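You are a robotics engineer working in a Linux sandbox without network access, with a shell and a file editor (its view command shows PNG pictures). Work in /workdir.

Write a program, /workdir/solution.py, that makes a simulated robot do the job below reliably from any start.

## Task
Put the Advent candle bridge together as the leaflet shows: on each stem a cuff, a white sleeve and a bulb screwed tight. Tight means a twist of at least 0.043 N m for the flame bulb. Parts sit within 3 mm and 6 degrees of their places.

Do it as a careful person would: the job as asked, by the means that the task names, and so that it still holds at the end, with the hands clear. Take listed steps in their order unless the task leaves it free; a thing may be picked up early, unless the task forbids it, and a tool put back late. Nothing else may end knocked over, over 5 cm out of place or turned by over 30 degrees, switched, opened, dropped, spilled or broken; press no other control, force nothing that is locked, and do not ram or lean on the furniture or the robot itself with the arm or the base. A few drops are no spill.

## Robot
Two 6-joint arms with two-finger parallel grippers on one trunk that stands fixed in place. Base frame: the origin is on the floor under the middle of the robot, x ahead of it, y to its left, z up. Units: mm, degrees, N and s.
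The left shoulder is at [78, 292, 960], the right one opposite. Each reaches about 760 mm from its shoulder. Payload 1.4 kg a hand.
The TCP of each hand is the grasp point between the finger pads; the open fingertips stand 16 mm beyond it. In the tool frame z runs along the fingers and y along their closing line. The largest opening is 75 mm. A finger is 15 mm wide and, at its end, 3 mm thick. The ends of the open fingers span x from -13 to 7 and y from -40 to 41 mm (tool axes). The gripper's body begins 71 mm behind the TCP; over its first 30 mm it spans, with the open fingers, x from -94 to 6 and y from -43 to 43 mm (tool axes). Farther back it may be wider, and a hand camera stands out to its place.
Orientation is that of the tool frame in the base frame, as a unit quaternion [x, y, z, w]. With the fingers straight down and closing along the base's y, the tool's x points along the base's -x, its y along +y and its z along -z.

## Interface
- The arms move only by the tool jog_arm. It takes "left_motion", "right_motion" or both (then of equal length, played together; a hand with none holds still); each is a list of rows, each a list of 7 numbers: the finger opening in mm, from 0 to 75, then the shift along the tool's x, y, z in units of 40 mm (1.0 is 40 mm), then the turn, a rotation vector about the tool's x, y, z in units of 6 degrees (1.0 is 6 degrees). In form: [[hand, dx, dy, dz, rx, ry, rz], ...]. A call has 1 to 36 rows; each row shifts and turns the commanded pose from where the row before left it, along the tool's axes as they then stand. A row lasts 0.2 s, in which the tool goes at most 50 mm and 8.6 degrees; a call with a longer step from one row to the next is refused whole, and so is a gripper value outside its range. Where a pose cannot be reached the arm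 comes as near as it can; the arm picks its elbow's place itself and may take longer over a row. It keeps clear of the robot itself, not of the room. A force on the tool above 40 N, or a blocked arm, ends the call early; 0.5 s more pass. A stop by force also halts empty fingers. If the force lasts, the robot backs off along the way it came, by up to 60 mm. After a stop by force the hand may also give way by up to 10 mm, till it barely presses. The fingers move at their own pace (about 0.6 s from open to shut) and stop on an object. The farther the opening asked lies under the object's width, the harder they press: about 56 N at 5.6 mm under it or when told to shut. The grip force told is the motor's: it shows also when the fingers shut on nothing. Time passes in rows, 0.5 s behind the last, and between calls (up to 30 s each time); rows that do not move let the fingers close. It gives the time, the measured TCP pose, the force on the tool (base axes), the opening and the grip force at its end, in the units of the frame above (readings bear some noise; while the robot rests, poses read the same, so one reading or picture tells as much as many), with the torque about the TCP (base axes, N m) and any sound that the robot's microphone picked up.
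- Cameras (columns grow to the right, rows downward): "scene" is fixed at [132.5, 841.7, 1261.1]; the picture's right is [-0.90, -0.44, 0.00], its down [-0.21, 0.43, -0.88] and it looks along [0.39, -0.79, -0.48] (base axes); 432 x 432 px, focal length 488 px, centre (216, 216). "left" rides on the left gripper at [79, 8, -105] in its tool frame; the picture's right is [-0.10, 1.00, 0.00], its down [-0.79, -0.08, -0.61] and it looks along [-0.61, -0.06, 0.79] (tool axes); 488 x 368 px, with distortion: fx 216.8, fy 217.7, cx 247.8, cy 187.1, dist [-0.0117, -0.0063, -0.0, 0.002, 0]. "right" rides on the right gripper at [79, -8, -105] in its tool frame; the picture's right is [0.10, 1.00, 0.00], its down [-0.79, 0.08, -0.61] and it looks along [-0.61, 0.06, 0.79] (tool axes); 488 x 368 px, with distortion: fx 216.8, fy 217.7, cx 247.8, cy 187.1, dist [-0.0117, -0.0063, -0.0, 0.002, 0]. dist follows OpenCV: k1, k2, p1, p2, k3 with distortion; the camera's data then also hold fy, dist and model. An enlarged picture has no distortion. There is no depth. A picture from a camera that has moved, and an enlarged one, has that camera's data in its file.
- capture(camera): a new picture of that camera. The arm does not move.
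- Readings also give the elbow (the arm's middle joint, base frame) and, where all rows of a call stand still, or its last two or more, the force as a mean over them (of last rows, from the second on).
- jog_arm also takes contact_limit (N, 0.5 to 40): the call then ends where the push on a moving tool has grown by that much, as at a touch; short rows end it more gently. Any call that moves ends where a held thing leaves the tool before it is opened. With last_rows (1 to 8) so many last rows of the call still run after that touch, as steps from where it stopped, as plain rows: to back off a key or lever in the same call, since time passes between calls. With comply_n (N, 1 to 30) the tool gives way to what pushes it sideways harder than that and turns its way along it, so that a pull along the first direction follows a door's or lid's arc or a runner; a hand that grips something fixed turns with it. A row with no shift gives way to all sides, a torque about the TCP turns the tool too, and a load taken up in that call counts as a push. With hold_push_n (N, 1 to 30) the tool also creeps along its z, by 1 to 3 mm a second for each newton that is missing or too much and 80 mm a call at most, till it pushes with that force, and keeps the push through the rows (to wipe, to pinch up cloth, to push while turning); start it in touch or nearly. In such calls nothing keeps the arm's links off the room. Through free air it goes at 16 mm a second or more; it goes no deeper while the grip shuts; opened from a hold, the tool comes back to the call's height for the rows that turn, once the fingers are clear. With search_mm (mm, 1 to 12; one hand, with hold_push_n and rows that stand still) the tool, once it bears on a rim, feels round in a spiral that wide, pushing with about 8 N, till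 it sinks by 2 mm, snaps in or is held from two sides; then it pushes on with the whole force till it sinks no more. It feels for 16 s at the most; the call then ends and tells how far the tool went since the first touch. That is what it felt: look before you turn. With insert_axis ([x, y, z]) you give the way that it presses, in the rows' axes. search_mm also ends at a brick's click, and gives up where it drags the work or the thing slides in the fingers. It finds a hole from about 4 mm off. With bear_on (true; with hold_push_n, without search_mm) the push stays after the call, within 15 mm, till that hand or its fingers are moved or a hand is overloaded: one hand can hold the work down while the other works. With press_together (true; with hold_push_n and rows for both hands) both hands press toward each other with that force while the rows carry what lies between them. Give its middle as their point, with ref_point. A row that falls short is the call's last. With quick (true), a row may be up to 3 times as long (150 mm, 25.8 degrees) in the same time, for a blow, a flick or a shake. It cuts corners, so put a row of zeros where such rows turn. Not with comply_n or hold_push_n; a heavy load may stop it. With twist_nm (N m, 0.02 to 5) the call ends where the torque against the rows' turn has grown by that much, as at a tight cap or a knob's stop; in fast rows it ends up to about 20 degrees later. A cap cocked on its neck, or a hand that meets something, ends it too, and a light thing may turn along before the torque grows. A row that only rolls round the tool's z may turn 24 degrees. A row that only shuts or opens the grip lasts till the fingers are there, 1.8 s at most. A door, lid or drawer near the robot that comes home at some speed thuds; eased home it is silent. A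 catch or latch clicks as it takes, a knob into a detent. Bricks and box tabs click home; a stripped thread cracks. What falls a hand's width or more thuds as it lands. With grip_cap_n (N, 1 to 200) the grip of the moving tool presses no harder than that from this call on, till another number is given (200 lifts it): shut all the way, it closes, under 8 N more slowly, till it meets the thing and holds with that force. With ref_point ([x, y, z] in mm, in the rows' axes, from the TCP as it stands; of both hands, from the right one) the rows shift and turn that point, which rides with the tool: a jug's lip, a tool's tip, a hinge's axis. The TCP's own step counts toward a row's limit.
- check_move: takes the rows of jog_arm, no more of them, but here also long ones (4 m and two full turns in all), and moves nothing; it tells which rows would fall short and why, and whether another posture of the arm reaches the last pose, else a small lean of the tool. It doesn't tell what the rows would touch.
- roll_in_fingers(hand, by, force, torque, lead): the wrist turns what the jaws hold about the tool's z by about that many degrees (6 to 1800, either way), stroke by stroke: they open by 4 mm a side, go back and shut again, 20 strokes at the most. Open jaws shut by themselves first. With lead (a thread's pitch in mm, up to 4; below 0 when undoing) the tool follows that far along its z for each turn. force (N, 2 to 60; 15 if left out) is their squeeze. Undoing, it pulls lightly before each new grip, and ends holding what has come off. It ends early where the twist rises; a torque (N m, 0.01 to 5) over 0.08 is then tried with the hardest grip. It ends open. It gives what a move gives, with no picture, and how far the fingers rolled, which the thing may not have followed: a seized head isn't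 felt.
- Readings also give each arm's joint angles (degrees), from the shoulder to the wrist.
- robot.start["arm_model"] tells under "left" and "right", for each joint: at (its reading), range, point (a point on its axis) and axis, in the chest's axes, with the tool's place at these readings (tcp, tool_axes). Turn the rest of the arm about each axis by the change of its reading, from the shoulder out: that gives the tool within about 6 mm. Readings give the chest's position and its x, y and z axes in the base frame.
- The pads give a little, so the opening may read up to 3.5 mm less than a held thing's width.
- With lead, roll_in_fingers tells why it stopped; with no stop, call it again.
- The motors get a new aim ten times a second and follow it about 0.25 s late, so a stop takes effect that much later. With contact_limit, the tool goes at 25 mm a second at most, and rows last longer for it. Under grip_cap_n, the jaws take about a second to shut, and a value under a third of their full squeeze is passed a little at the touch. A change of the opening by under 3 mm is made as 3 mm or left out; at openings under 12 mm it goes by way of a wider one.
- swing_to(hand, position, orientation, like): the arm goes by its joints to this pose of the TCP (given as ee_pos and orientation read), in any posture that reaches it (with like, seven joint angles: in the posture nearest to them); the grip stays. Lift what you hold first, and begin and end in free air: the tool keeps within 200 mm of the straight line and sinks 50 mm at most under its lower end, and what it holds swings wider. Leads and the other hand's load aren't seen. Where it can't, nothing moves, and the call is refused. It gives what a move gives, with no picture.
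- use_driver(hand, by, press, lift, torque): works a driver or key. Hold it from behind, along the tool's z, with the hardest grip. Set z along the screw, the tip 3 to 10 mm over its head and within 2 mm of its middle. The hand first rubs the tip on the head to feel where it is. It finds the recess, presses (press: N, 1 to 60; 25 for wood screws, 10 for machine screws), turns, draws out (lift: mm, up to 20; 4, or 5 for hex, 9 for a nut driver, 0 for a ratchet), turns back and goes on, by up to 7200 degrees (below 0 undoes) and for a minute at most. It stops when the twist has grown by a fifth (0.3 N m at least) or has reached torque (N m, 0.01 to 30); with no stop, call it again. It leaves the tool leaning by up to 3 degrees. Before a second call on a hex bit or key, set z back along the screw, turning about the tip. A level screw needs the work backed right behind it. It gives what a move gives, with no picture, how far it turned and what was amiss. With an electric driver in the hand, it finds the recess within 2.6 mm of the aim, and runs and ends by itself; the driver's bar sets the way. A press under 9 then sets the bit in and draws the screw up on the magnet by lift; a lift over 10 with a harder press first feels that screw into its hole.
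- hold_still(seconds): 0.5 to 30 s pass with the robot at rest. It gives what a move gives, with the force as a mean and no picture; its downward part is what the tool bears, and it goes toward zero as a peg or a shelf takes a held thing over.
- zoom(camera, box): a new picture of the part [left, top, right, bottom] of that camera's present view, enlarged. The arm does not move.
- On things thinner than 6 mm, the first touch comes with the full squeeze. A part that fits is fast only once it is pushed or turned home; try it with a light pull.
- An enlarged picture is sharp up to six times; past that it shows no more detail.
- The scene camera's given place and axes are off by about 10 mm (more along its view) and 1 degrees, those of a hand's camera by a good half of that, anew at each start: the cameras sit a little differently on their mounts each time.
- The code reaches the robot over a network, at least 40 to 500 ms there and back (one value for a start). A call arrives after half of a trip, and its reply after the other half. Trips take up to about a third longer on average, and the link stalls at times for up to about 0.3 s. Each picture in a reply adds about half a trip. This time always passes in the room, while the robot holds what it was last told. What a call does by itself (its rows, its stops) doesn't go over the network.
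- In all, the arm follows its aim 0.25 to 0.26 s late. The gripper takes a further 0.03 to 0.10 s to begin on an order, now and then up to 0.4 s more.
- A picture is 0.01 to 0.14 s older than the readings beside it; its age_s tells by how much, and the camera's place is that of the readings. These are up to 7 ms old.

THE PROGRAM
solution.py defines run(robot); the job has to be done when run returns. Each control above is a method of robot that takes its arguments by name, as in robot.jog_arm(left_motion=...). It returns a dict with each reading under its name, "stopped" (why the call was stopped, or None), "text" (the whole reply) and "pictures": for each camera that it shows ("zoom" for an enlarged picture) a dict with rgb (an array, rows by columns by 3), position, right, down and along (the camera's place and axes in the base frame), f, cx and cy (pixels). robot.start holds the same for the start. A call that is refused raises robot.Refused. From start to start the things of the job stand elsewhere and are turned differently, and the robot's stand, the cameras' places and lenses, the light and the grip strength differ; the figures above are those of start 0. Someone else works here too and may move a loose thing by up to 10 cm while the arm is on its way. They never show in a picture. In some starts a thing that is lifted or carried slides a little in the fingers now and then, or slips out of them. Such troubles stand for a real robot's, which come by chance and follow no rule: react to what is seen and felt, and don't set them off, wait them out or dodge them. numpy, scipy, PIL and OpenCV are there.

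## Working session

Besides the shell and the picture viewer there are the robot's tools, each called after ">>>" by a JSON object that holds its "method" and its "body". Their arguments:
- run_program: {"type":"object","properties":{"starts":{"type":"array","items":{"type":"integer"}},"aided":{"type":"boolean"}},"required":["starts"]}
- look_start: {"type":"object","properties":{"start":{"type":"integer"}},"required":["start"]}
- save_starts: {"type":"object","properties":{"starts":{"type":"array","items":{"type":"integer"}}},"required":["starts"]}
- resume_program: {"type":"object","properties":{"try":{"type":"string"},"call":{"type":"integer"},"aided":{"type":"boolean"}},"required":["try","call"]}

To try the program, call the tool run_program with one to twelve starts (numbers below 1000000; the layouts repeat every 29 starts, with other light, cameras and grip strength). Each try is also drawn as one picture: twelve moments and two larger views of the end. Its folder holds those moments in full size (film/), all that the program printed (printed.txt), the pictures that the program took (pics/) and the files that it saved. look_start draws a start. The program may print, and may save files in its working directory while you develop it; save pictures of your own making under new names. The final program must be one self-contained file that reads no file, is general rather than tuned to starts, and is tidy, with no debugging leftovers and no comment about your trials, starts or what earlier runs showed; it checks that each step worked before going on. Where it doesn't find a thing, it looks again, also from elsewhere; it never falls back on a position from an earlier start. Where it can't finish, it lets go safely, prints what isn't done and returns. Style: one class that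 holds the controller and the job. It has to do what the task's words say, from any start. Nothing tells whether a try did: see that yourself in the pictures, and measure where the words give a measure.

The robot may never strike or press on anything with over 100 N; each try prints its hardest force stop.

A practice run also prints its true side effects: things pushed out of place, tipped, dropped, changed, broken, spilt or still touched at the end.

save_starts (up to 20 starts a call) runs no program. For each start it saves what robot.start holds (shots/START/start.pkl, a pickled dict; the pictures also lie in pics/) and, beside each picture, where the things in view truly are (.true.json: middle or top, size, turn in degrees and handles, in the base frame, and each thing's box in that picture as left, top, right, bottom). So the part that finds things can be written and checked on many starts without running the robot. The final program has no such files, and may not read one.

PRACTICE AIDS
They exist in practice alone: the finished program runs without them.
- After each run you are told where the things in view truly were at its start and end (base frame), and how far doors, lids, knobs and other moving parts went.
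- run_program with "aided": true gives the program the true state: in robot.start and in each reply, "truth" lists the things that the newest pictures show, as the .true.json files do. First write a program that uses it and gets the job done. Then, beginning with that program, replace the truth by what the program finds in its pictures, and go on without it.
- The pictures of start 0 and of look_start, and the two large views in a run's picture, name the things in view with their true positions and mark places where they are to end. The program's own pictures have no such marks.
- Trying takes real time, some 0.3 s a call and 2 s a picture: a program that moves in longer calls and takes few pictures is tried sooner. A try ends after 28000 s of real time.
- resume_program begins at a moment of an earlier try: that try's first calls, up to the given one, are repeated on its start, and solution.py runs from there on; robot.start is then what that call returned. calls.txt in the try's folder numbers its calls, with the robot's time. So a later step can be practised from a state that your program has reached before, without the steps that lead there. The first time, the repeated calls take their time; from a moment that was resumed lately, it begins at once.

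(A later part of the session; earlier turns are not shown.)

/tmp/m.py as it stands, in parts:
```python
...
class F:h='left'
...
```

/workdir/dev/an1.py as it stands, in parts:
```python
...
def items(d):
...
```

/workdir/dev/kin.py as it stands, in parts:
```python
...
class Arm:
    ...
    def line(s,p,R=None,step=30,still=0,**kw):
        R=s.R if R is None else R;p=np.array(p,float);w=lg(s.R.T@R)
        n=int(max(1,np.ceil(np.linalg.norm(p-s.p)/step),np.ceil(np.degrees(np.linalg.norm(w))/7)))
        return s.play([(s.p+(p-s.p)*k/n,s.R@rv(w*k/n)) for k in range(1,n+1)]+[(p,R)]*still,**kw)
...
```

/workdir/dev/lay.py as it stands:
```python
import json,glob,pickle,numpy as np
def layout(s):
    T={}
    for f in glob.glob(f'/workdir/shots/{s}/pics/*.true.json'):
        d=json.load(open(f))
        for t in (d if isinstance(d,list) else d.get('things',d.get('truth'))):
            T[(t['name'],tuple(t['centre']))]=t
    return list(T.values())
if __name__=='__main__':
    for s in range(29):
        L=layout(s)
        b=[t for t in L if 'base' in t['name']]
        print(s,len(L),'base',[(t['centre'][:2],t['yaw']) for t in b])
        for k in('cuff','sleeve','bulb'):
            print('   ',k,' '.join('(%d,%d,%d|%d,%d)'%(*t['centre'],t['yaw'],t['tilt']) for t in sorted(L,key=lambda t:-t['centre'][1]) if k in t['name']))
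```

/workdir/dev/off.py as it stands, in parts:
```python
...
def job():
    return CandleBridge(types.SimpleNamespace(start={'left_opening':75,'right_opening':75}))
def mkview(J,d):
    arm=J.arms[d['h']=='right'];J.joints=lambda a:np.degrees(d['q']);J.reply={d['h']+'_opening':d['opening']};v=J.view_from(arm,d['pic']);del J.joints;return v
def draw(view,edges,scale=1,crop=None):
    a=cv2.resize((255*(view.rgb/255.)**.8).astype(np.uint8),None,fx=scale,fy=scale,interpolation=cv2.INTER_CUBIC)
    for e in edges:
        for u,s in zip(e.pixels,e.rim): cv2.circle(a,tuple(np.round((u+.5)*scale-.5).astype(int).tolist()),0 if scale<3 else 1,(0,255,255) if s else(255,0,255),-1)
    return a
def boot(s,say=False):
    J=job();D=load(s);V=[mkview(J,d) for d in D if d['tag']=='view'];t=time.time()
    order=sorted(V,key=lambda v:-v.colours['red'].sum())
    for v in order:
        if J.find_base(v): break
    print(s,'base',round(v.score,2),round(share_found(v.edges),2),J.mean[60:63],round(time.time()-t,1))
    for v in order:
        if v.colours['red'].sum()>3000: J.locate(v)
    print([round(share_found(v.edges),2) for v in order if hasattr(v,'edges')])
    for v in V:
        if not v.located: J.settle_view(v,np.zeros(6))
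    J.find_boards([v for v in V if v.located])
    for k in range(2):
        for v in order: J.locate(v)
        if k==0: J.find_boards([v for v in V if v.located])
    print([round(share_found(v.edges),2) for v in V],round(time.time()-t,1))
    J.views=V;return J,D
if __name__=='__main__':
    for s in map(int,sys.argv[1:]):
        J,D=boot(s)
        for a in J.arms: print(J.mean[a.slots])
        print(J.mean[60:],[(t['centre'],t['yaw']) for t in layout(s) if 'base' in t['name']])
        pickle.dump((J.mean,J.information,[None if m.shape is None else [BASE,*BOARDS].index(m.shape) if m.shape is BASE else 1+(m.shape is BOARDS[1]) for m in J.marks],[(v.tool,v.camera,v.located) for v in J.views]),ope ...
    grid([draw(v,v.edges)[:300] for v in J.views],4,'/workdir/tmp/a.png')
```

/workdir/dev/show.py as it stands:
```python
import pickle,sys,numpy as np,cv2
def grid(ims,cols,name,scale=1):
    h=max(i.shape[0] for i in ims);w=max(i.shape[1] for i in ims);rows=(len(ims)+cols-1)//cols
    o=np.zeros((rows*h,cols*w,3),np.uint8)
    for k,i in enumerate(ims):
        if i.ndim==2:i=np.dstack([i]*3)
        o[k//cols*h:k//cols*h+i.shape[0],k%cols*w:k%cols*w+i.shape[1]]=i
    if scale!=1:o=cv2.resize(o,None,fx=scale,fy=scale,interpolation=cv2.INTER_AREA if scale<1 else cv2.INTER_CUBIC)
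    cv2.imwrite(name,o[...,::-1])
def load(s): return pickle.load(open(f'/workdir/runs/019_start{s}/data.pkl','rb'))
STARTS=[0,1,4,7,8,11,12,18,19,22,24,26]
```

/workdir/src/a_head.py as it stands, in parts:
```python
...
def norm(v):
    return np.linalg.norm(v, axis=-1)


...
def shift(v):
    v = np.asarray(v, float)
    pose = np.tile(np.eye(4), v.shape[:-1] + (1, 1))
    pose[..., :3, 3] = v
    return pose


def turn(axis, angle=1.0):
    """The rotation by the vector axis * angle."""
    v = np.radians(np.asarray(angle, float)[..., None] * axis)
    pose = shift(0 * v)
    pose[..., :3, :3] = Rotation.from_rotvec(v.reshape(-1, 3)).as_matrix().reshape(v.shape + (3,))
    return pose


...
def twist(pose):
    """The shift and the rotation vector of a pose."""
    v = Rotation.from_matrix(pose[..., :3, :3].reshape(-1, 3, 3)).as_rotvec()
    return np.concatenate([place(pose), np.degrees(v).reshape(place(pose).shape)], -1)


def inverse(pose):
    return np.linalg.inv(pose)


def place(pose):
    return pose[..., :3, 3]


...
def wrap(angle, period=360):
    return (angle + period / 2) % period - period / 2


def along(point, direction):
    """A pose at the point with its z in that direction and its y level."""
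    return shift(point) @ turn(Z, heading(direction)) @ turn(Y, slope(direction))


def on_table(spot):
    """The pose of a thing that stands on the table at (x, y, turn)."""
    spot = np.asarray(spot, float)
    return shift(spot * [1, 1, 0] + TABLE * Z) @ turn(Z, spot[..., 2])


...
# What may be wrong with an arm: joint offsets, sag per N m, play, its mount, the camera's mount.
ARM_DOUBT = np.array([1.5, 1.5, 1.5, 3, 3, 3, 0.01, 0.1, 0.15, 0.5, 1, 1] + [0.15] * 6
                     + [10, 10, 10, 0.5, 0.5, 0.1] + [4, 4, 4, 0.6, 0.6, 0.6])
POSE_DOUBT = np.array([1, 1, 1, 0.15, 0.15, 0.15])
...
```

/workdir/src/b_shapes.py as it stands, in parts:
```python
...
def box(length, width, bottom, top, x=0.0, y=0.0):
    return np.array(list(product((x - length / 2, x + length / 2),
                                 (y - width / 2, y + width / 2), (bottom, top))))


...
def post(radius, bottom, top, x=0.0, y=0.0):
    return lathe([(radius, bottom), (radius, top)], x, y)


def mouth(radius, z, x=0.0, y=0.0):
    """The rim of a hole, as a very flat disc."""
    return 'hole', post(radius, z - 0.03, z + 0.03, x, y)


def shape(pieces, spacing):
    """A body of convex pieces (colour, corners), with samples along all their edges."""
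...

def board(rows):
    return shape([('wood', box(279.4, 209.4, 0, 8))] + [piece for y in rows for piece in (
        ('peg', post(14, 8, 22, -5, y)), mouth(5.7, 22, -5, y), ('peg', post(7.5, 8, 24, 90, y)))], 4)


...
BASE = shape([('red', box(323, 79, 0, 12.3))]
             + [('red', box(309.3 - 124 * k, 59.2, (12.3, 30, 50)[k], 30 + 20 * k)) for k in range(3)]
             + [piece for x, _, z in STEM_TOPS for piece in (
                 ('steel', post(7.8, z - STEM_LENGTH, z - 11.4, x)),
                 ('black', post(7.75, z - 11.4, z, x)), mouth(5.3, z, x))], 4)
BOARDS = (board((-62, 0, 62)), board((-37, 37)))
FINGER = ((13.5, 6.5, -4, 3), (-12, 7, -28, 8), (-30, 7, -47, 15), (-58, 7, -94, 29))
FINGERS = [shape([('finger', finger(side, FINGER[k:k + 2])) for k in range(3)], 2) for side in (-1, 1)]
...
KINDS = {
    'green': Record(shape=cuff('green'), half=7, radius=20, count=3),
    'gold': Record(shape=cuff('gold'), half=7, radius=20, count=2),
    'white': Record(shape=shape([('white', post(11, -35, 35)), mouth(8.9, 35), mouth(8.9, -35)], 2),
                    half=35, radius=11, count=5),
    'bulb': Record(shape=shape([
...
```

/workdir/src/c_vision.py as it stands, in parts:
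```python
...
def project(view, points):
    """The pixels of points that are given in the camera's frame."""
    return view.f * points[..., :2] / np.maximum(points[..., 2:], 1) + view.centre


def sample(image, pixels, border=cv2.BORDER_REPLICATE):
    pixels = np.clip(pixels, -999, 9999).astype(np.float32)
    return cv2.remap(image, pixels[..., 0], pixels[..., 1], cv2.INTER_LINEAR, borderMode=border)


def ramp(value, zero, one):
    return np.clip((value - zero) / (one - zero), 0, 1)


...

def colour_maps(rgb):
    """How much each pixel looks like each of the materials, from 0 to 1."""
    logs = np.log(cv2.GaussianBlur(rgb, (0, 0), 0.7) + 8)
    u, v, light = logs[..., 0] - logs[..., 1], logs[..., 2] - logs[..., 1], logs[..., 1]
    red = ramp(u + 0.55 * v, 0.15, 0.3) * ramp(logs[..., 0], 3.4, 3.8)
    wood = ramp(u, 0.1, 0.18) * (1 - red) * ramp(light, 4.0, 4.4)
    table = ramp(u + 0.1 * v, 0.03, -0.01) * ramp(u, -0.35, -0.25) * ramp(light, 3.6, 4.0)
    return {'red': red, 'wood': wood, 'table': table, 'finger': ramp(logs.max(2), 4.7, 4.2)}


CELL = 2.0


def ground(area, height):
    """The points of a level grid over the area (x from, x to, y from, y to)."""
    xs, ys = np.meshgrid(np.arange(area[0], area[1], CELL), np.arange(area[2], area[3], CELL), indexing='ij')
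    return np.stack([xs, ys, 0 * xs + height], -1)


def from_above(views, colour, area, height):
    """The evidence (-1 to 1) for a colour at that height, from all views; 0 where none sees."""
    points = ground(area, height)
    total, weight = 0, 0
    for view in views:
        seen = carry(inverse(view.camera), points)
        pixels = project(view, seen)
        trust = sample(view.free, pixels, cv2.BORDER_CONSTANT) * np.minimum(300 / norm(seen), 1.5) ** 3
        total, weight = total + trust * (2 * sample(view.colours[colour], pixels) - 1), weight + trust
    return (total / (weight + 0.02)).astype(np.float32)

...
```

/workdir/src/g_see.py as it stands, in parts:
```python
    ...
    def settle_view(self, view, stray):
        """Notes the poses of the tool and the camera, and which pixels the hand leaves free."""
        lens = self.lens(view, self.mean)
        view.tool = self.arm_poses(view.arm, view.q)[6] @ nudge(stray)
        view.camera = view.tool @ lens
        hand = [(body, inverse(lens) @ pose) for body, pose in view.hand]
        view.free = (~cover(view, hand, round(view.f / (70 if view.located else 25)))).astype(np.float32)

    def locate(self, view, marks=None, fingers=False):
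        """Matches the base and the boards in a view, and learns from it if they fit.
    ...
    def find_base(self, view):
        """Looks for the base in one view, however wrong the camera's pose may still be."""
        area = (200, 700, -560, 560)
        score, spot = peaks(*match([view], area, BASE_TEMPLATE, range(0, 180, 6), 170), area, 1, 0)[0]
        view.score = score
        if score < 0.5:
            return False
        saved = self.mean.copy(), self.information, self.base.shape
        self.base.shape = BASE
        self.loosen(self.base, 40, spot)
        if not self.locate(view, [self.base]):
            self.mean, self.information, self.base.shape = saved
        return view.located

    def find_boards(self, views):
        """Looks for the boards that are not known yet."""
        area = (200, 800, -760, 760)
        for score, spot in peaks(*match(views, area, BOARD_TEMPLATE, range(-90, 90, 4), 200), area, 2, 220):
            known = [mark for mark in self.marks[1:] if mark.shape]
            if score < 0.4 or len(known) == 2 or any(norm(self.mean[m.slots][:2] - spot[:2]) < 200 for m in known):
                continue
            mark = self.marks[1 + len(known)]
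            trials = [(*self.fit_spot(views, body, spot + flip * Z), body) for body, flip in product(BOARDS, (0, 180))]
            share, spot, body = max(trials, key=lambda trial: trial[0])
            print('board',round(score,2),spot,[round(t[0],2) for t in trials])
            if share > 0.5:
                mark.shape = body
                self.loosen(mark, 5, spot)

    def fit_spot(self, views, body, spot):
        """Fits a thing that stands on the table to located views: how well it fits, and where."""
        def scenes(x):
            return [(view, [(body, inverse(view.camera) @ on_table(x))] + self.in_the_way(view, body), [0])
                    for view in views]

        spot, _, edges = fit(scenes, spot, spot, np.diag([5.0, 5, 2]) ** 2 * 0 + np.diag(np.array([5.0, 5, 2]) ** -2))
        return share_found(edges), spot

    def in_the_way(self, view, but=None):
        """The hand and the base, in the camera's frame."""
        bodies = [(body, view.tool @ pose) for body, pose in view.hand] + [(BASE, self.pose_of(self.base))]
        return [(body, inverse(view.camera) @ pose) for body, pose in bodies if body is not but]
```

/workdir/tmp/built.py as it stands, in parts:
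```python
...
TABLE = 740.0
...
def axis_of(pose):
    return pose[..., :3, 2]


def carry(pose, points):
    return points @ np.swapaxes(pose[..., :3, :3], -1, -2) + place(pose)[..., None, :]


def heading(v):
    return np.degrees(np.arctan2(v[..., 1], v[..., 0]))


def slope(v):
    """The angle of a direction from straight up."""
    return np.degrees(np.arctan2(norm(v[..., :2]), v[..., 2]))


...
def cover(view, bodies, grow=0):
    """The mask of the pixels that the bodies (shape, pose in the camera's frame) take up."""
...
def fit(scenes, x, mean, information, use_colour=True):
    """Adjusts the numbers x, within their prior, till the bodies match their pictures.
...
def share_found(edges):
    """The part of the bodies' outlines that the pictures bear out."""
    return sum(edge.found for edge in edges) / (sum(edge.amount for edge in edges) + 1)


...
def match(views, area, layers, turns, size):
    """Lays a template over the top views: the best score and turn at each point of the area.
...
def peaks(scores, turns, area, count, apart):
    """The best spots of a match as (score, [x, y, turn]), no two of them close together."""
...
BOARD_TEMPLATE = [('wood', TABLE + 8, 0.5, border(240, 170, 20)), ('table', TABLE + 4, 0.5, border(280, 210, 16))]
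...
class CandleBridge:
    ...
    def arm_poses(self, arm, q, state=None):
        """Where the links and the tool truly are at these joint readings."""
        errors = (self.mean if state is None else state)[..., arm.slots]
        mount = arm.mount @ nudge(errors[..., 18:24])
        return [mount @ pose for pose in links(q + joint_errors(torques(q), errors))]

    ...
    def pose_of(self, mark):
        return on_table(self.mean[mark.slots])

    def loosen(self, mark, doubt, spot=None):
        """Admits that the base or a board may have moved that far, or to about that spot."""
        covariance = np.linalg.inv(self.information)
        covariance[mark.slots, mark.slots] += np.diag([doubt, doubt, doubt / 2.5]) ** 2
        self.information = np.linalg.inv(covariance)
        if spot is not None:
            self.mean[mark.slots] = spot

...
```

```bash
cd /workdir; python3 - <<'E'
s=open('src/b_shapes.py').read()
s=s.replace("FINGER = ((13.5, 6.5, -4, 3), (-12, 7, -28, 8), (-30, 7, -47, 15), (-58, 7, -94, 29))","FINGER = ((14.2, 6.7, -4.8, 2.8), (-13.2, 7, -26.4, 7.55), (-30, 7.2, -46, 14.4), (-58, 7, -94, 28))")
s=s.replace('''def board(rows):
    return shape([('wood', box(279.4, 209.4, 0, 8))] + [piece for y in rows for piece in (
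        ('peg', post(14, 8, 22, -5, y)), mouth(5.7, 22, -5, y), ('peg', post(7.5, 8, 24, 90, y)))], 4)''','''def board(rows=(), way=1):
    return shape([('wood', box(279.4, 209.4, 0, 8))] + [piece for y in rows for piece in (
        ('peg', post(14, 8, 22, -5 * way, y)), mouth(5.7, 22, -5 * way, y),
        ('peg', post(7.5, 8, 24, 90 * way, y)))], 4)''')
s=s.replace("BOARDS = (board((-62, 0, 62)), board((-37, 37)))","SLAB = board()\nBOARDS = [board(rows, way) for rows in ((-62, 0, 62), (-37, 37)) for way in (1, -1)]")
open('src/b_shapes.py','w').write(s)
s=open('src/a_head.py').read()
s=s.replace("[1.5, 1.5, 1.5, 3, 3, 3, 0.01, 0.1, 0.15, 0.5, 1, 1] + [0.15] * 6","[1.5, 1.5, 1.5, 3, 3, 3, 0.01, 0.1, 0.1, 0.3, 0.8, 0.8] + [0.15] * 6").replace("[10, 10, 10, 0.5, 0.5, 0.1] + [4, 4, 4, 0.6, 0.6, 0.6]","[10, 6, 6, 0.4, 0.8, 0.1] + [6, 6, 6, 0.5, 0.5, 0.5]")
open('src/a_head.py','w').write(s)
s=open('src/g_see.py').read()
a=s.index("    def find_boards");b=s.index("    def in_the_way")
s=s[:a]+'''    def find_boards(self, views):
        """Looks for the boards that are not known yet, at first as bare slabs."""
        area = (200, 800, -760, 760)
        for score, spot in peaks(*match(views, area, BOARD_TEMPLATE, range(-90, 90, 4), 200), area, 2, 220):
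            known = [self.mean[mark.slots][:2] for mark in self.marks[1:] if mark.shape]
            if score > 0.35 and len(known) < 2 and all(norm(other - spot[:2]) > 200 for other in known):
                edges, spot = self.fit_spot(views, SLAB, spot, 6)
                if share_found(edges) > 0.45:
                    self.marks[1 + len(known)].shape = SLAB
                    self.loosen(self.marks[1 + len(known)], 5, spot)

    def tell_boards(self, views):
        """Decides which holders and pegs each board has."""
        for mark in self.marks[1:]:
            if mark.shape:
                mark.shape = max(BOARDS, key=lambda body: share_found(
                    self.fit_spot(views, body, self.mean[mark.slots], 0.3)[0]))

    def fit_spot(self, views, body, spot, doubt):
        """Fits a thing that stands on the table to located views: its edges and its spot."""
        def scenes(x):
            return [(view, [(body, inverse(view.camera) @ on_table(x))] + self.in_the_way(view, body), [0])
                    for view in views]

        spot, _, edges = fit(scenes, spot, spot, np.diag([1, 1, 6.0]) / doubt ** 2)
        return edges, spot

'''+s[b:]
open('src/g_see.py','w').write(s)
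s=open('dev/off.py').read()
a=s.index("def boot");
s=s[:a]+'''def boot(s,say=False):
    J=job();D=load(s);V=[mkview(J,d) for d in D if d['tag']=='view'];t=time.time()
    for d in D:
        if d['tag']=='fingers' and d['opening']>70: v=mkview(J,d);J.locate(v,[],True);print('f',round(share_found(v.edges),2),end=' ')
    order=sorted(V,key=lambda v:-v.colours['red'].sum())
    for v in order:
        if J.find_base(v): break
    for v in order:
        if v.colours['red'].sum()>3000: J.locate(v)
    for v in V:
        if not v.located: J.settle_view(v,np.zeros(6))
    J.find_boards([v for v in V if v.located])
    for k in range(2):
        for v in order: J.locate(v)
        if k==0: J.find_boards([v for v in V if v.located]);J.tell_boards([v for v in V if v.located])
    print(s,[[i for i,b in enumerate(BOARDS) if b is m.shape] for m in J.marks[1:]],min(round(share_found(v.edges),2) for v in V if v.located),sum(v.located for v in V),round(time.time()-t,1))
    J.views=V;return J,D
def restore(s):
    J=job();J.mean,J.information,sh,cams=pickle.load(open(f'/workdir/tmp/cal{s}.pkl','rb'));J.base.shape=BASE
    for m,k in zip(J.marks[1:],sh): m.shape=BOARDS[k]
    for d,(st,loc) in zip([d for d in load(s) if d['tag']=='view'],cams):
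        v=mkview(J,d);v.located=loc;J.settle_view(v,st);J.views.append(v)
    return J
def truth(J,s):
    L=layout(s);b=[t for t in L if 'base' in t['name']][0];m=J.mean[60:63];T=on_table([m[0],m[1],wrap(m[2]-b['yaw'],180)])@shift([-b['centre'][0],-b['centre'][1],-740])
    return [Record(name=t['name'].split()[-1],p=place(T@shift(t['centre'])),yaw=t['yaw']+wrap(m[2]-b['yaw'],180),tilt=t['tilt']) for t in L if 'base' not in t['name'] and 'board' not in t['name']]
if __name__=='__main__':
    for s in map(int,sys.argv[1:]):
        J,D=boot(s)
        pickle.dump((J.mean,J.information,[[i for i,b in enumerate(BOARDS) if b is m.shape][0] for m in J.marks[1:]],[(twist(inverse(J.arm_poses(v.arm,v.q)[6])@v.tool),v.located) for v in J.views]),open(f'/workdir/tmp/cal{s}.pkl','wb'))
'''
open('dev/off.py','w').write(s)
E
export OMP_NUM_THREADS=1; (python3 dev/off.py 0 1 4 7 11 12 > tmp/o1.txt & sleep 1; python3 dev/off.py 18 19 22 24 26 8 > tmp/o2.txt; wait); cat tmp/o1.txt tmp/o2.txt
cat > dev/col.py <<'E'
from off import *
rows={k:[] for k in('table','wood','peg','cuff','sleeve','lying','bulb')};refs=[]
for s in STARTS:
    J=restore(s);T=truth(J,s)
    for v in J.views:
        if not v.located: continue
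        W=inverse(v.camera);L=np.log(cv2.GaussianBlur(v.rgb,(0,0),.7)+8);F=np.dstack([L[...,0]-L[...,1],L[...,2]-L[...,1],L[...,1]])
        base=cover(v,[(BASE,W@J.pose_of(J.base))],3);slab=cover(v,[(SLAB,W@J.pose_of(m)) for m in J.marks[1:]]);free=(v.free>0)&~base
        pegs=cover(v,[(Record(solids=m.shape.solids[1:]),W@J.pose_of(m)) for m in J.marks[1:]])
        tab=(v.colours['table']>.8)&free&~slab
        if tab.sum()<3000: continue
        ref=np.r_[np.median(F[tab][:,:2],0),np.percentile(F[tab][:,2],60)];F=F-ref;M={}
        for t in T:
            k={'cuff':'green','sleeve':'white','bulb':'bulb'}[t.name];P=along(t.p,Z if t.tilt<45 else (turn(Z,t.yaw+90)[:3,0]))
            if norm(place(W@P))>450 or place(W@P)[2]<50: continue
            m=cover(v,[(KINDS[k].shape if k!='bulb' else shape([('b',post(7,-10,10))],50),W@P)]);m=cv2.erode(m.astype(np.uint8),np.ones((3,3)))>0
            if k=='green': m&=~cover(v,[(Record(solids=KINDS[k].shape.solids[1:]),W@P)],1)
            n='lying' if k=='white' and t.tilt>45 else t.name;M[n]=M.get(n,False)|m
        anyp=cv2.dilate(np.any(list(M.values())+[0*slab],0).astype(np.uint8),np.ones((9,9)))>0
        M['table']=tab&~anyp;M['wood']=(cv2.erode(slab.astype(np.uint8),np.ones((5,5)))>0)&~pegs&~anyp;M['peg']=pegs&~anyp
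        for k,m in M.items(): rows[k].append(F[m&free][::10 if k in('table','wood') else 1])
        w=F[M['wood']&free];refs.append(np.r_[ref,np.median(w,0) if len(w)>500 else [np.nan]*3])
refs=np.array(refs);print(np.nanpercentile(refs,[0,5,50,95,100],axis=0))
rows={k:np.vstack(r) for k,r in rows.items()};pickle.dump(rows,open('/workdir/tmp/col.pkl','wb'))
ims=[]
for j,(lo,hi) in((1,(-2,.5)),(2,(-1.6,.9))):
  for k,r in rows.items():
    H=np.histogram2d(r[:,j],r[:,0],[300,270],[[lo,hi],[-.75,.6]])[0]
    im=cv2.applyColorMap((np.log1p(H)/np.log1p(H.max())*255).astype(np.uint8),cv2.COLORMAP_JET)[...,::-1].copy()
    for a in np.arange(-.6,.6,.2): cv2.line(im,(round((a+.75)*200),0),(round((a+.75)*200),300),(255,255,255) if abs(a)<.01 else (90,90,90))
    for a in np.arange(-2,1,.5): cv2.line(im,(0,round((a-lo)*120)),(360,round((a-lo)*120)),(255,255,255) if a==0 else (90,90,90))
    cv2.putText(im,k,(3,14),0,.5,(255,255,255));ims.append(im)
grid(ims,7,'/workdir/tmp/a.png')
E
cd dev; python3 col.py
```

```text
f 0.83 f 0.83 0 [[0], [2]] 0.82 16 8.9
f 0.81 f 0.84 1 [[2], [0]] 0.76 16 9.3
f 0.85 f 0.81 4 [[2], [0]] 0.8 16 9.4
f 0.81 f 0.85 7 [[2], [0]] 0.72 14 8.9
f 0.81 f 0.81 11 [[2], [0]] 0.81 16 8.5
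f 0.81 f 0.81 12 [[2], [0]] 0.75 16 9.2
f 0.79 f 0.8 18 [[2], [0]] 0.83 16 9.0
f 0.79 f 0.85 19 [[2], [0]] 0.83 16 9.0
f 0.82 f 0.87 22 [[2], [0]] 0.77 16 8.9
f 0.84 f 0.86 24 [[0], [2]] 0.65 16 8.8
f 0.84 f 0.83 26 [[0], [2]] 0.83 16 8.8
f 0.78 f 0.79 8 [[2], [0]] 0.68 15 8.8
[[-0.12 -0.37  4.53  0.25 -0.51 -0.55]
 [-0.09 -0.34  4.75  0.27 -0.34 -0.29]
 [-0.05 -0.27  5.01  0.32 -0.2  -0.06]
 [ 0.01 -0.22  5.15  0.35 -0.09  0.11]
 [ 0.02 -0.18  5.24  0.39 -0.06  0.19]]
```

View /workdir/tmp/a.png

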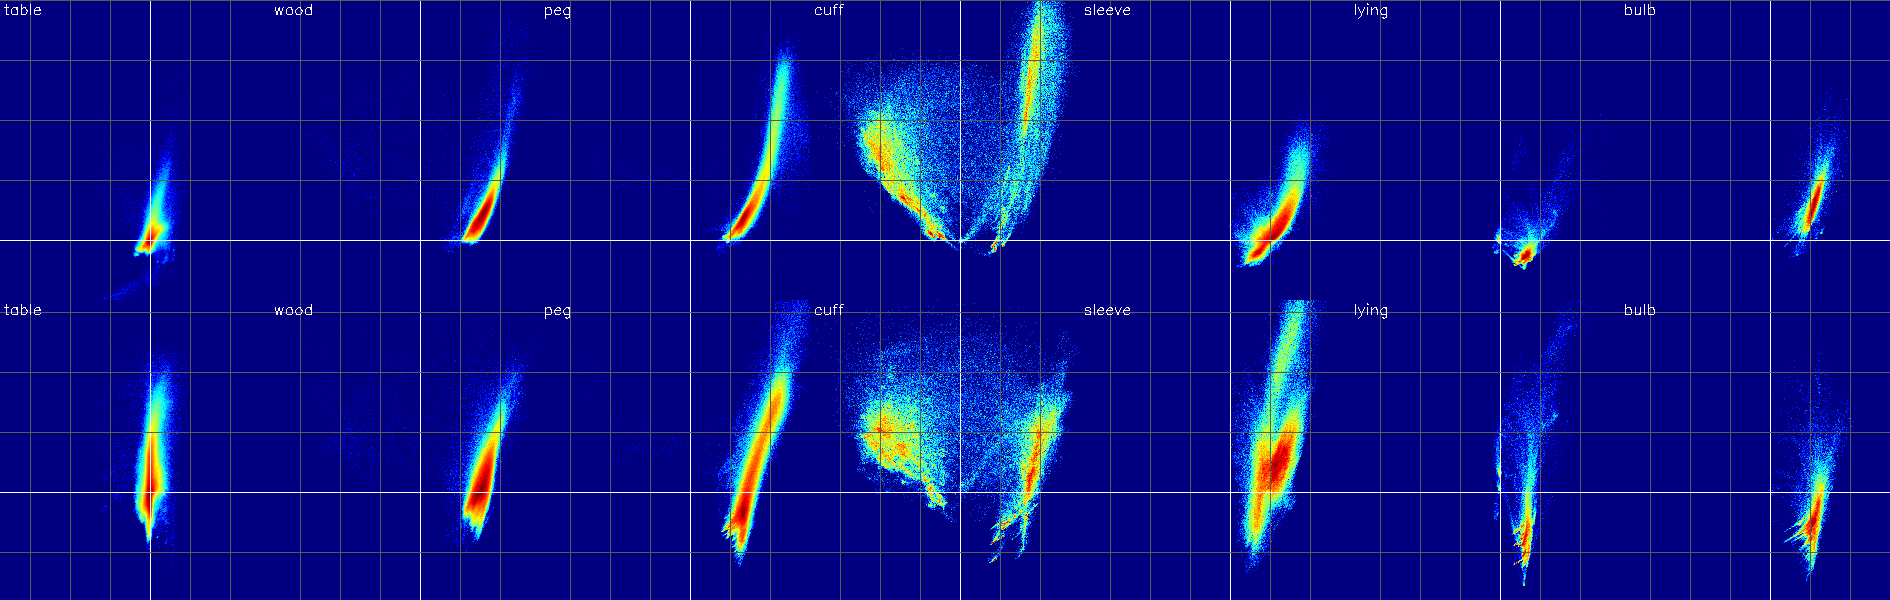

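```bash
cd /workdir; python3 - <<'E'
s=open('src/c_vision.py').read()
a=s.index("def colour_maps");b=s.index("CELL = ")
s=s[:a]+'''def colour_maps(rgb):
    """How much each pixel looks like each of the materials, from 0 to 1."""
    r, g, b = np.moveaxis(np.log(cv2.GaussianBlur(rgb, (0, 0), 0.8) + 8), -1, 0)
    finger = ramp(np.maximum(r, g), 4.7, 4.2)
    reddish, bluish, light = r - g + 0.05, b - g + 0.27, g - 5.0
    # The table, or else the wood, shows the cast and the exposure of this picture.
    table = (abs(reddish) < 0.11) & (abs(bluish) < 0.2) & (light > -0.6)
    wood = (abs(reddish - 0.32) < 0.12) & (abs(bluish + 0.2) < 0.3) & (light > -0.6)
    for sure, usual in ((table, (0, 0, 0)), (wood, (0.32, -0.2, -0.06))):
        if sure.mean() > 0.04:
            reddish, bluish, light = (tint - np.median(tint[sure]) + value
                                      for tint, value in zip((reddish, bluish, light), usual))
            break
    warm = reddish + 0.25 * bluish
    if wood.mean() > 0.02:
        warm = warm * 0.26 / np.clip(np.median(warm[wood]), 0.2, 0.32)
    red = ramp(reddish + 0.55 * bluish, 0.35, 0.5) * ramp(r, 3.4, 3.8)
    pale = ramp(warm, 0.04, 0.08) * ramp(warm, 0.25, 0.2)
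    return {'finger': finger, 'red': red,
            'table': ramp(reddish + 0.1 * bluish, 0.1, 0.06) * ramp(reddish, -0.2, -0.12) * ramp(light, -1.4, -1),
            'wood': ramp(reddish, 0.15, 0.23) * (1 - red) * ramp(light, -1, -0.6),
            'green': ramp(reddish + 0.1 * bluish, -0.09, -0.2) * ramp(light, -1.8, -1.4),
            'gold': ramp(bluish - 0.9 * np.minimum(light, 0), -0.45, -0.8) * ramp(reddish, 0.1, 0.2) * (1 - red),
            'white': ramp(warm, 0.04, 0.08) * ramp(warm, 0.29, 0.24) * ramp(bluish - 0.5 * np.minimum(light, 0), -0.1, 0.02),
            'bulb': pale * ramp(bluish, -0.02, -0.14) * ramp(light, -0.6, -0.3),
            'hole': ramp(light, -0.5, -1.0)}


'''+s[b:]
open('src/c_vision.py','w').write(s)
E
cat > dev/maps.py <<'E'
from off import *
ims=[]
for s,i in((0,7),(1,5),(4,7),(8,3),(19,7),(22,15),(18,6),(12,13)):
    v=mkview(job(),[d for d in load(s) if d['tag']=='view'][i]);c=v.colours
    o=np.dstack([np.maximum.reduce([c['gold'],c['bulb']]),np.maximum(c['green'],c['bulb']),c['white']])
    ims+=[draw(v,[])[:270],(255*o).astype(np.uint8)[:270]]
grid(ims,4,'/workdir/tmp/a.png')
E
cd dev; python3 maps.py
```

```text
(no output)
```

View /workdir/tmp/a.png

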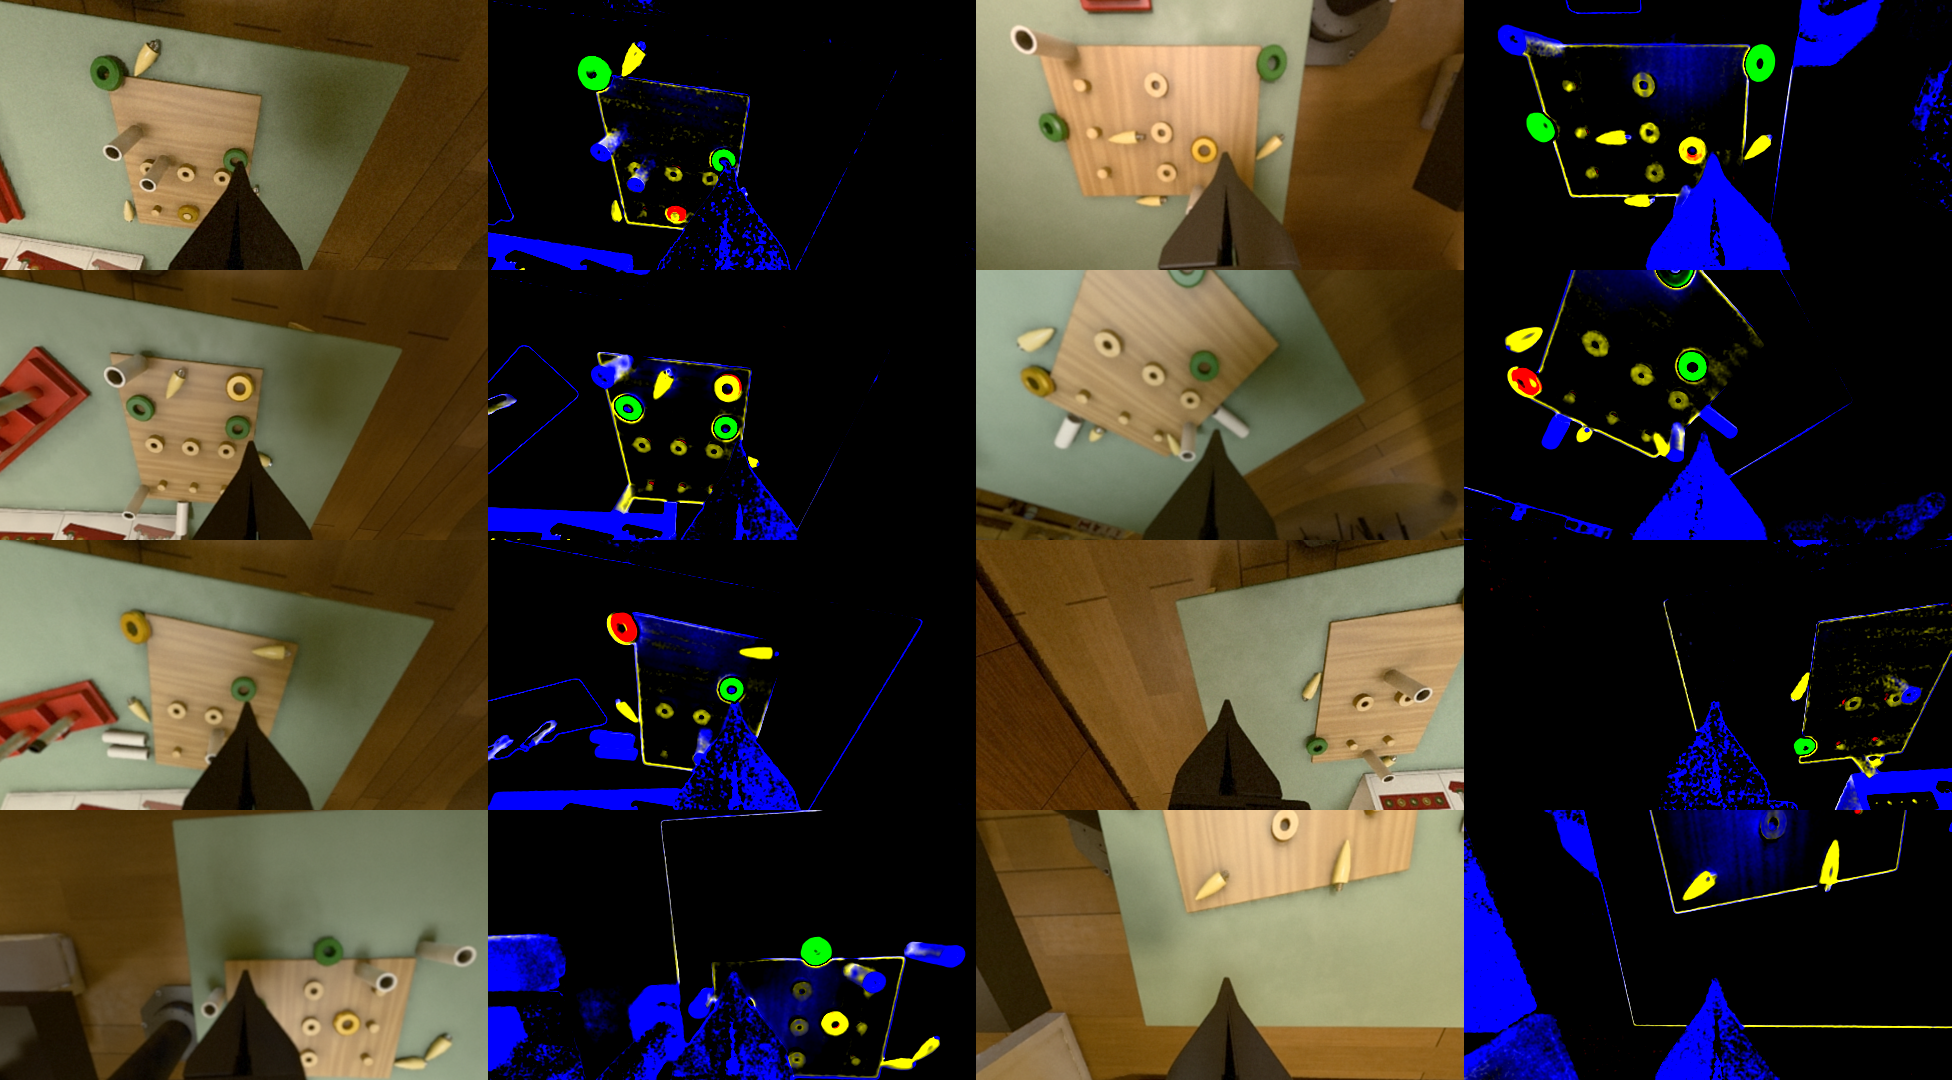

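```bash
cd /workdir; python3 - <<'E'
s=open('src/c_vision.py').read()
a=s.index("CELL = ")
s=s[:a]+'''# ------------------------------------------------------------------ top views

CELL = 2.0
WORKTOP = (200, 800, -740, 740)


def ground(area, height=TABLE):
    """The points of a level grid over the area (x from, x to, y from, y to)."""
    xs, ys = np.meshgrid(np.arange(area[0], area[1], CELL), np.arange(area[2], area[3], CELL), indexing='ij')
    return np.stack([xs, ys, 0 * xs + height], -1)


def from_above(views, colour, points):
    """The evidence (-1 to 1) for a colour at a grid of points; 0 where no view shows them."""
    total, weight = 0, 0
    for view in views:
        seen = carry(inverse(view.camera), points).astype(np.float32)
        pixels = project(view, seen)
        trust = sample(view.free, pixels, cv2.BORDER_CONSTANT) * np.minimum(300 / norm(seen), 1.5) ** 3
        total, weight = total + trust * (2 * sample(view.colours[colour], pixels) - 1), weight + trust
    return (total / (weight + 0.02)).astype(np.float32)


def match(views, points, template, count):
    """The spots of a grid that suit a template best, as (score, point, turn).

    A layer of the template is (colour, height, weight, inside), inside(x, y) being its form."""
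    tops = {layer[:2]: None for layer in template.layers}
    tops = {(colour, height): from_above(views, colour, points + height * Z) for colour, height in tops}
    offsets = ground((-template.size, template.size + 1) * 2)
    scores, turns = np.full(points.shape[:2], -9.0), np.zeros(points.shape[:2])
    for angle in template.turns:
        x, y, _ = np.moveaxis(carry(turn(Z, -angle), offsets), -1, 0)
        score = sum(cv2.filter2D(tops[colour, height], -1, weight * inside(x, y) / inside(x, y).sum(),
                                 borderType=cv2.BORDER_CONSTANT)
                    for colour, height, weight, inside in template.layers)
        turns[score > scores] = angle
        scores = np.maximum(scores, score)
    found = []
    for _ in range(count):
        best = np.unravel_index(scores.argmax(), scores.shape)
        found.append((scores[best], points[best], turns[best]))
        scores[norm(points - points[best]) < template.apart] = -9
    return found


def oblong(length, width):
    return lambda x, y: (abs(x) <= length / 2) & (abs(y) <= width / 2)


def ring(inner, outer):
    return lambda x, y: (np.hypot(x, y) >= inner) & (np.hypot(x, y) <= outer)


def flame(more):
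    return lambda x, y: (x > -16 - more) & (abs(y) <= np.minimum(8, (30 - x) / 3.4) + more) & (x < 26 + more)


def without(whole, hole):
    return lambda x, y: whole(x, y) & ~hole(x, y)


BASE_TEMPLATE = Record(size=170, apart=100, turns=range(0, 180, 6), layers=[
    ('red', 8, 0.4, oblong(320, 76)), ('red', 28, 0.3, oblong(310, 58)),
    ('red', 48, 0.2, oblong(186, 58)), ('red', 68, 0.1, oblong(62, 58))])
BOARD_TEMPLATE = Record(size=200, apart=220, turns=range(-90, 90, 4), layers=[
    ('wood', 8, 0.5, without(oblong(280, 210), oblong(240, 170))),
    ('table', 4, 0.5, without(oblong(312, 242), oblong(280, 210)))])
# The ways in which parts rest: the slope of their axis, and how far that may be off.
PART_TEMPLATES = [
    Record(kind=colour, slope=0, sway=14, size=30, apart=30, turns=[0], layers=[
        (colour, 11, 0.65, ring(10, 19)), (colour, 11, -0.35, ring(24, 30))]) for colour in ('green', 'gold')
] + [
    Record(kind='white', slope=0, sway=1, size=22, apart=18, turns=[0], layers=[
        ('hole', 70, 0.35, ring(0, 6)), ('white', 70, 0.25, ring(0, 10)), ('white', 55, 0.1, ring(0, 8)),
        ('hole', 70, -0.15, ring(10, 16)), ('white', 70, -0.15, ring(15, 22))]),
    Record(kind='white', slope=90, sway=10, size=46, apart=20, turns=range(0, 180, 10), layers=[
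        ('white', 13, 0.55, oblong(64, 16)), ('white', 13, -0.45, without(oblong(86, 38), oblong(74, 26)))]),
    Record(kind='bulb', slope=94, sway=7, size=36, apart=16, turns=range(0, 360, 12), layers=[
        ('bulb', 8, 0.6, flame(-1)), ('bulb', 8, -0.4, without(flame(7), flame(2)))]),
]


'''
open('src/c_vision.py','w').write(s)
s=open('src/g_see.py').read()
s=s.replace('''        area = (200, 700, -560, 560)
        score, spot = peaks(*match([view], area, BASE_TEMPLATE, range(0, 180, 6), 170), area, 1, 0)[0]
        view.score = score
''','''        score, point, angle = match([view], ground((200, 700, -560, 560)), BASE_TEMPLATE, 1)[0]
''').replace("self.loosen(self.base, 40, spot)","self.loosen(self.base, 40, [*point[:2], angle])")
s=s.replace('''        area = (200, 800, -760, 760)
        for score, spot in peaks(*match(views, area, BOARD_TEMPLATE, range(-90, 90, 4), 200), area, 2, 220):
''','''        for score, point, angle in match(views, ground(WORKTOP), BOARD_TEMPLATE, 2):
''').replace("all(norm(other - spot[:2]) > 200","all(norm(other - point[:2]) > 200").replace("self.fit_spot(views, SLAB, spot, 6)","self.fit_spot(views, SLAB, np.r_[point[:2], angle], 6)")
s=s.replace('''        view.free = (~cover(view, hand, round(view.f / (70 if view.located else 25)))).astype(np.float32)
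''','''        view.free = (~cover(view, hand, round(view.f / 70))).astype(np.float32)
''')
s+='''    def floor(self, points):
        """The height of the table or the board under the points."""
        height = np.full(points.shape[:-1], TABLE)
        for mark in self.marks[1:]:
            if mark.shape:
                x, y, _ = np.moveaxis(carry(inverse(self.pose_of(mark)), points), -1, 0)
                height[oblong(279, 209)(x, y)] = TABLE + 8
        return height

    def rested(self, kind, pose):
        """The pose, lifted or lowered till the part rests on the table or a board."""
        points = carry(pose, KINDS[kind].shape.points)
        return shift((self.floor(points) - points[:, 2]).max() * Z) @ pose

    def fit_part(self, views, kind, pose, doubt, sway):
        """Fits a loose part that lies within about doubt (mm) and sway (degrees) of the pose."""
        body = KINDS[kind].shape
        others = [(KINDS[part.kind].shape, part.pose) for part in self.parts
                  if 15 < norm(place(part.pose) - place(pose)) < 120]

        def scenes(x):
            moved = shift(x[:, :3]) @ pose @ turn(x[:, 3:] @ [X, Y])
            return [(view, [(body, inverse(view.camera) @ moved)] + self.in_the_way(view)
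                     + [(other, inverse(view.camera) @ at) for other, at in others], [0]) for view in views]

        for spread in ([doubt, doubt, 2, sway, sway], [1.5, 1.5, 0.6, sway / 2, sway / 2]):
            pose = self.rested(kind, pose)
            x, _, edges = fit(scenes, np.zeros(5), np.zeros(5), np.diag(np.array(spread) ** -2.0), False)
            pose = shift(x[:3]) @ pose @ turn(x[3:] @ [X, Y])
        tints = [(edge.amount, self.tint(view, kind, pose)) for view, edge in zip(views, edges) if edge.amount > 2]
        tint = sum(amount * value for amount, value in tints) / (sum(amount for amount, _ in tints) + 1)
        return Record(kind=kind, pose=along(place(pose), axis_of(pose)), share=share_found(edges), tint=tint,
                      amount=sum(edge.amount for edge in edges), edges=edges)

    @staticmethod
    def tint(view, kind, pose):
        """How much the place of a part in a view has the part's colour."""
        body = Record(solids=KINDS[kind].shape.solids[:1])
        inside = cover(view, [(body, inverse(view.camera) @ pose)]) & (view.free > 0)
        return view.colours[kind][inside].sum() / (inside.sum() + 1)

    def facing(self, views, point, count=4):
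        """The views that show a point best."""
        def distance(view):
            seen = place(inverse(view.camera) @ shift(point))
            shown = sample(view.free, project(view, seen)[None, None], cv2.BORDER_CONSTANT)[0, 0] > 0.5
            return norm(seen) if shown else np.inf

        return [view for view in sorted(views, key=distance)[:count] if distance(view) < 600]

    def find_parts(self, views, area=WORKTOP):
        """Looks for the loose parts that are still missing."""
        points = ground(area)
        points[..., 2] = self.floor(points)
        self.tried = []
        for template in PART_TEMPLATES:
            for score, point, angle in match(views, points, template, KINDS[template.kind].count + 3):
                pose = self.rested(template.kind, shift(point) @ turn(Z, angle) @ turn(Y, template.slope))
                near = self.facing(views, place(pose))
                if score > 0.0 and near:
                    part = self.fit_part(near, template.kind, pose, 3, template.sway)
                    part.score = score
                    self.tried.append(part)

'''
open('src/g_see.py','w').write(s)
E
cat > dev/det.py <<'E'
from off import *
out=[]
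for s in map(int,sys.argv[1:]):
    J=restore(s);T=truth(J,s);t0=time.time();J.find_parts([v for v in J.views if v.located]);hit=set()
    for p in J.tried:
        n={'green':'cuff','gold':'cuff','white':'sleeve','bulb':'bulb'}[p.kind];c=min([t for t in T if t.name==n],key=lambda t:norm(t.p-place(p.pose)));e=place(p.pose)-c.p;sl=slope(axis_of(p.pose))
        good=norm(e)<6 and abs(sl-c.tilt)<20;hit|={id(c)} if good else set()
        out.append((s,p.kind+('L' if p.kind=='white' and sl>45 else ''),good,p.score,p.share,p.tint,p.amount,*e,sl-c.tilt,wrap(heading(axis_of(p.pose))-c.yaw-90,180) if c.tilt>45 else 0,*place(p.pose)))
    print(s,round(time.time()-t0),'missed',[(t.name,t.p.round().tolist(),t.tilt) for t in T if id(t) not in hit])
pickle.dump(out,open(f'/workdir/tmp/det{sys.argv[1]}.pkl','wb'))
E
cat > dev/det2.py <<'E'
import pickle,numpy as np
np.set_printoptions(precision=2,suppress=True,linewidth=200)
O=pickle.load(open('/workdir/tmp/det0.pkl','rb'))+pickle.load(open('/workdir/tmp/det18.pkl','rb'))
for k in('green','gold','white','whiteL','bulb'):
    g=np.array([(o[0],*o[3:]) for o in O if o[1]==k and o[2]]);b=np.array([(o[0],*o[3:]) for o in O if o[1]==k and not o[2]])
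    print(k,len(g),'min',g[:,1:5].min(0),'med',np.median(g[:,1:5],0),'err sd',g[:,5:10].std(0),'max',abs(g[:,5:10]).max(0),'bad',len(b))
    for r in g[np.argsort(g[:,1:4].sum(1))[:3]]: print('   good',r)
    if len(b):
        for r in b[np.argsort(-b[:,1:4].sum(1))[:4]]: print('   bad ',r)
E
cd dev; export OMP_NUM_THREADS=1; (python3 det.py 0 1 4 7 11 12 > ../tmp/o1.txt & sleep 1; python3 det.py 18 19 22 24 26 8 > ../tmp/o2.txt; wait); cat ../tmp/o1.txt ../tmp/o2.txt; python3 det2.py
```

```text
0 6 missed []
1 5 missed []
4 6 missed []
7 6 missed [('bulb', [634.0, 84.0, 747.0], 96)]
11 6 missed []
12 6 missed []
18 6 missed []
19 6 missed []
22 6 missed []
24 6 missed []
26 6 missed []
8 6 missed [('sleeve', [639.0, 66.0, 751.0], 90), ('bulb', [465.0, -617.0, 755.0], 96)]
green 36 min [ 0.54  0.79  0.46 33.69] med [ 0.86  0.91  0.72 99.8 ] err sd [1.71 1.1  0.47 3.3  0.  ] max [ 3.46  2.51  1.21 11.58  0.  ] bad 0
   good [ 12.     0.54   0.95   0.47 100.59   0.13  -0.23   0.2    0.4    0.   443.26 302.64 755.2 ]
   good [  4.     0.59   0.95   0.46 114.98   0.74   0.63   0.39   0.67   0.   393.82 290.81 755.39]
   good [  8.     0.64   0.8    0.58  82.99   2.75   1.54   0.62   2.07   0.   331.48  72.47 755.62]
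gold 24 min [ 0.22  0.66  0.29 61.2 ] med [  0.64   0.81   0.56 102.45] err sd [1.43 1.38 0.57 5.33 0.  ] max [ 4.26  2.91  1.35 13.29  0.  ] bad 0
   good [   7.      0.22    0.76    0.39   62.79   -0.07    0.26    0.99    3.7     0.    529.47 -605.58  755.99]
   good [  18.      0.32    0.81    0.29   96.26   -1.04   -0.5     0.27    0.97    0.    476.73 -171.57  755.27]
   good [  12.      0.41    0.85    0.33   94.31   -1.28   -0.77    0.01    3.26    0.    425.5  -156.84  755.01]
white 48 min [ 0.37  0.67  0.35 23.37] med [  0.76   0.83   0.71 113.16] err sd [1.64 1.16 0.23 0.21 0.  ] max [5.36 3.12 0.6  1.11 0.  ] bad 48
   good [  7.     0.37   0.76   0.62 121.03   0.44   2.03   0.29   0.38   0.   596.51 127.55 783.29]
   good [   0.      0.59    0.82    0.49  111.47    2.78   -0.62   -0.13    0.71    0.    608.15 -256.09  782.87]
   good [ 12.     0.7    0.87   0.35  61.68  -0.06   0.86   0.16   0.34   0.   411.43 425.83 783.16]
   bad  [  4.     0.26   0.6    0.93  22.19 156.19  -8.89   9.03 -61.84 -73.22 783.35 339.96 775.03]
   bad  [  4.     0.21   0.3    0.72  90.03  78.03 177.25  -8.11   0.17   0.   685.45   5.13 774.89]
   bad  [  12.      0.21    0.33    0.68  109.28  164.48   40.06   -7.88    0.24    0.    685.28 -109.29  775.12]
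   bad  [   8.      0.21    0.24    0.76  107.48  169.49   36.77   -7.81    0.3     0.    699.9  -397.64  775.19]
whiteL 12 min [ 0.64  0.79  0.92 61.1 ] med [  0.74   0.89   0.96 131.76] err sd [ 1.89  1.38  0.33  0.77 18.95] max [ 4.11  3.4   1.61  1.83 68.6 ] bad 84
   good [  11.      0.73    0.79    0.93  128.91    1.13   -0.56    1.41   -0.51    0.64  564.08 -145.49  752.41]
   good [  19.      0.74    0.82    0.92  146.96    3.35   -1.79    1.2     0.25    0.6   617.27 -250.65  752.2 ]
   good [ 19.     0.7    0.85   0.96 135.12   0.06  -0.5    1.11   1.83  -0.63 566.16 254.27 752.11]
   bad  [ 26.     0.6    0.73   0.91 128.07   0.04   6.61   4.48   6.48  -3.29 486.3  121.23 755.48]
   bad  [  19.      0.63    0.73    0.83  155.21   -8.96   -1.86    6.2    11.75   -1.78  604.97 -250.72  757.2 ]
   bad  [ 12.     0.61   0.74   0.8   61.51   0.4  -10.7    5.9    4.71  -0.39 497.25 536.03 756.9 ]
   bad  [  8.     0.61   0.61   0.91 110.34  11.38   0.58   1.76   2.49   0.58 650.13  66.54 752.76]
bulb 58 min [ 0.53  0.53  0.61 45.96] med [ 0.8   0.84  0.87 84.93] err sd [ 2.17  1.38  0.53  2.03 14.  ] max [ 4.98  2.84  2.88  9.34 57.11] bad 38
   good [  4.     0.53   0.53   0.75  87.84  -4.9    1.52   2.88  -0.32   5.14 616.42 457.38 749.88]
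   good [  22.      0.66    0.73    0.61   65.55   -1.49    0.6     1.1    -3.4    34.9   632.49 -141.34  749.1 ]
   good [ 18.     0.69   0.63   0.74  72.99   0.     1.32   1.81  -9.34  -1.08 714.59 321.33 749.81]
   bad  [  26.      0.82    0.71    0.74   68.28  111.39 -193.86   -6.12   -2.32   81.57  623.31  132.2   748.88]
   bad  [  7.     0.64   0.7    0.86  65.74   8.53   7.84   0.23   6.35   0.79 582.43 213.59 756.23]
   bad  [ 22.     0.64   0.67   0.82  84.5   -5.96  -0.42   1.53  -2.4    0.78 546.8  402.54 756.53]
   bad  [ 24.     0.65   0.69   0.78  49.73  -1.24  -5.9    4.31   6.54   4.49 513.03 488.16 753.31]
```

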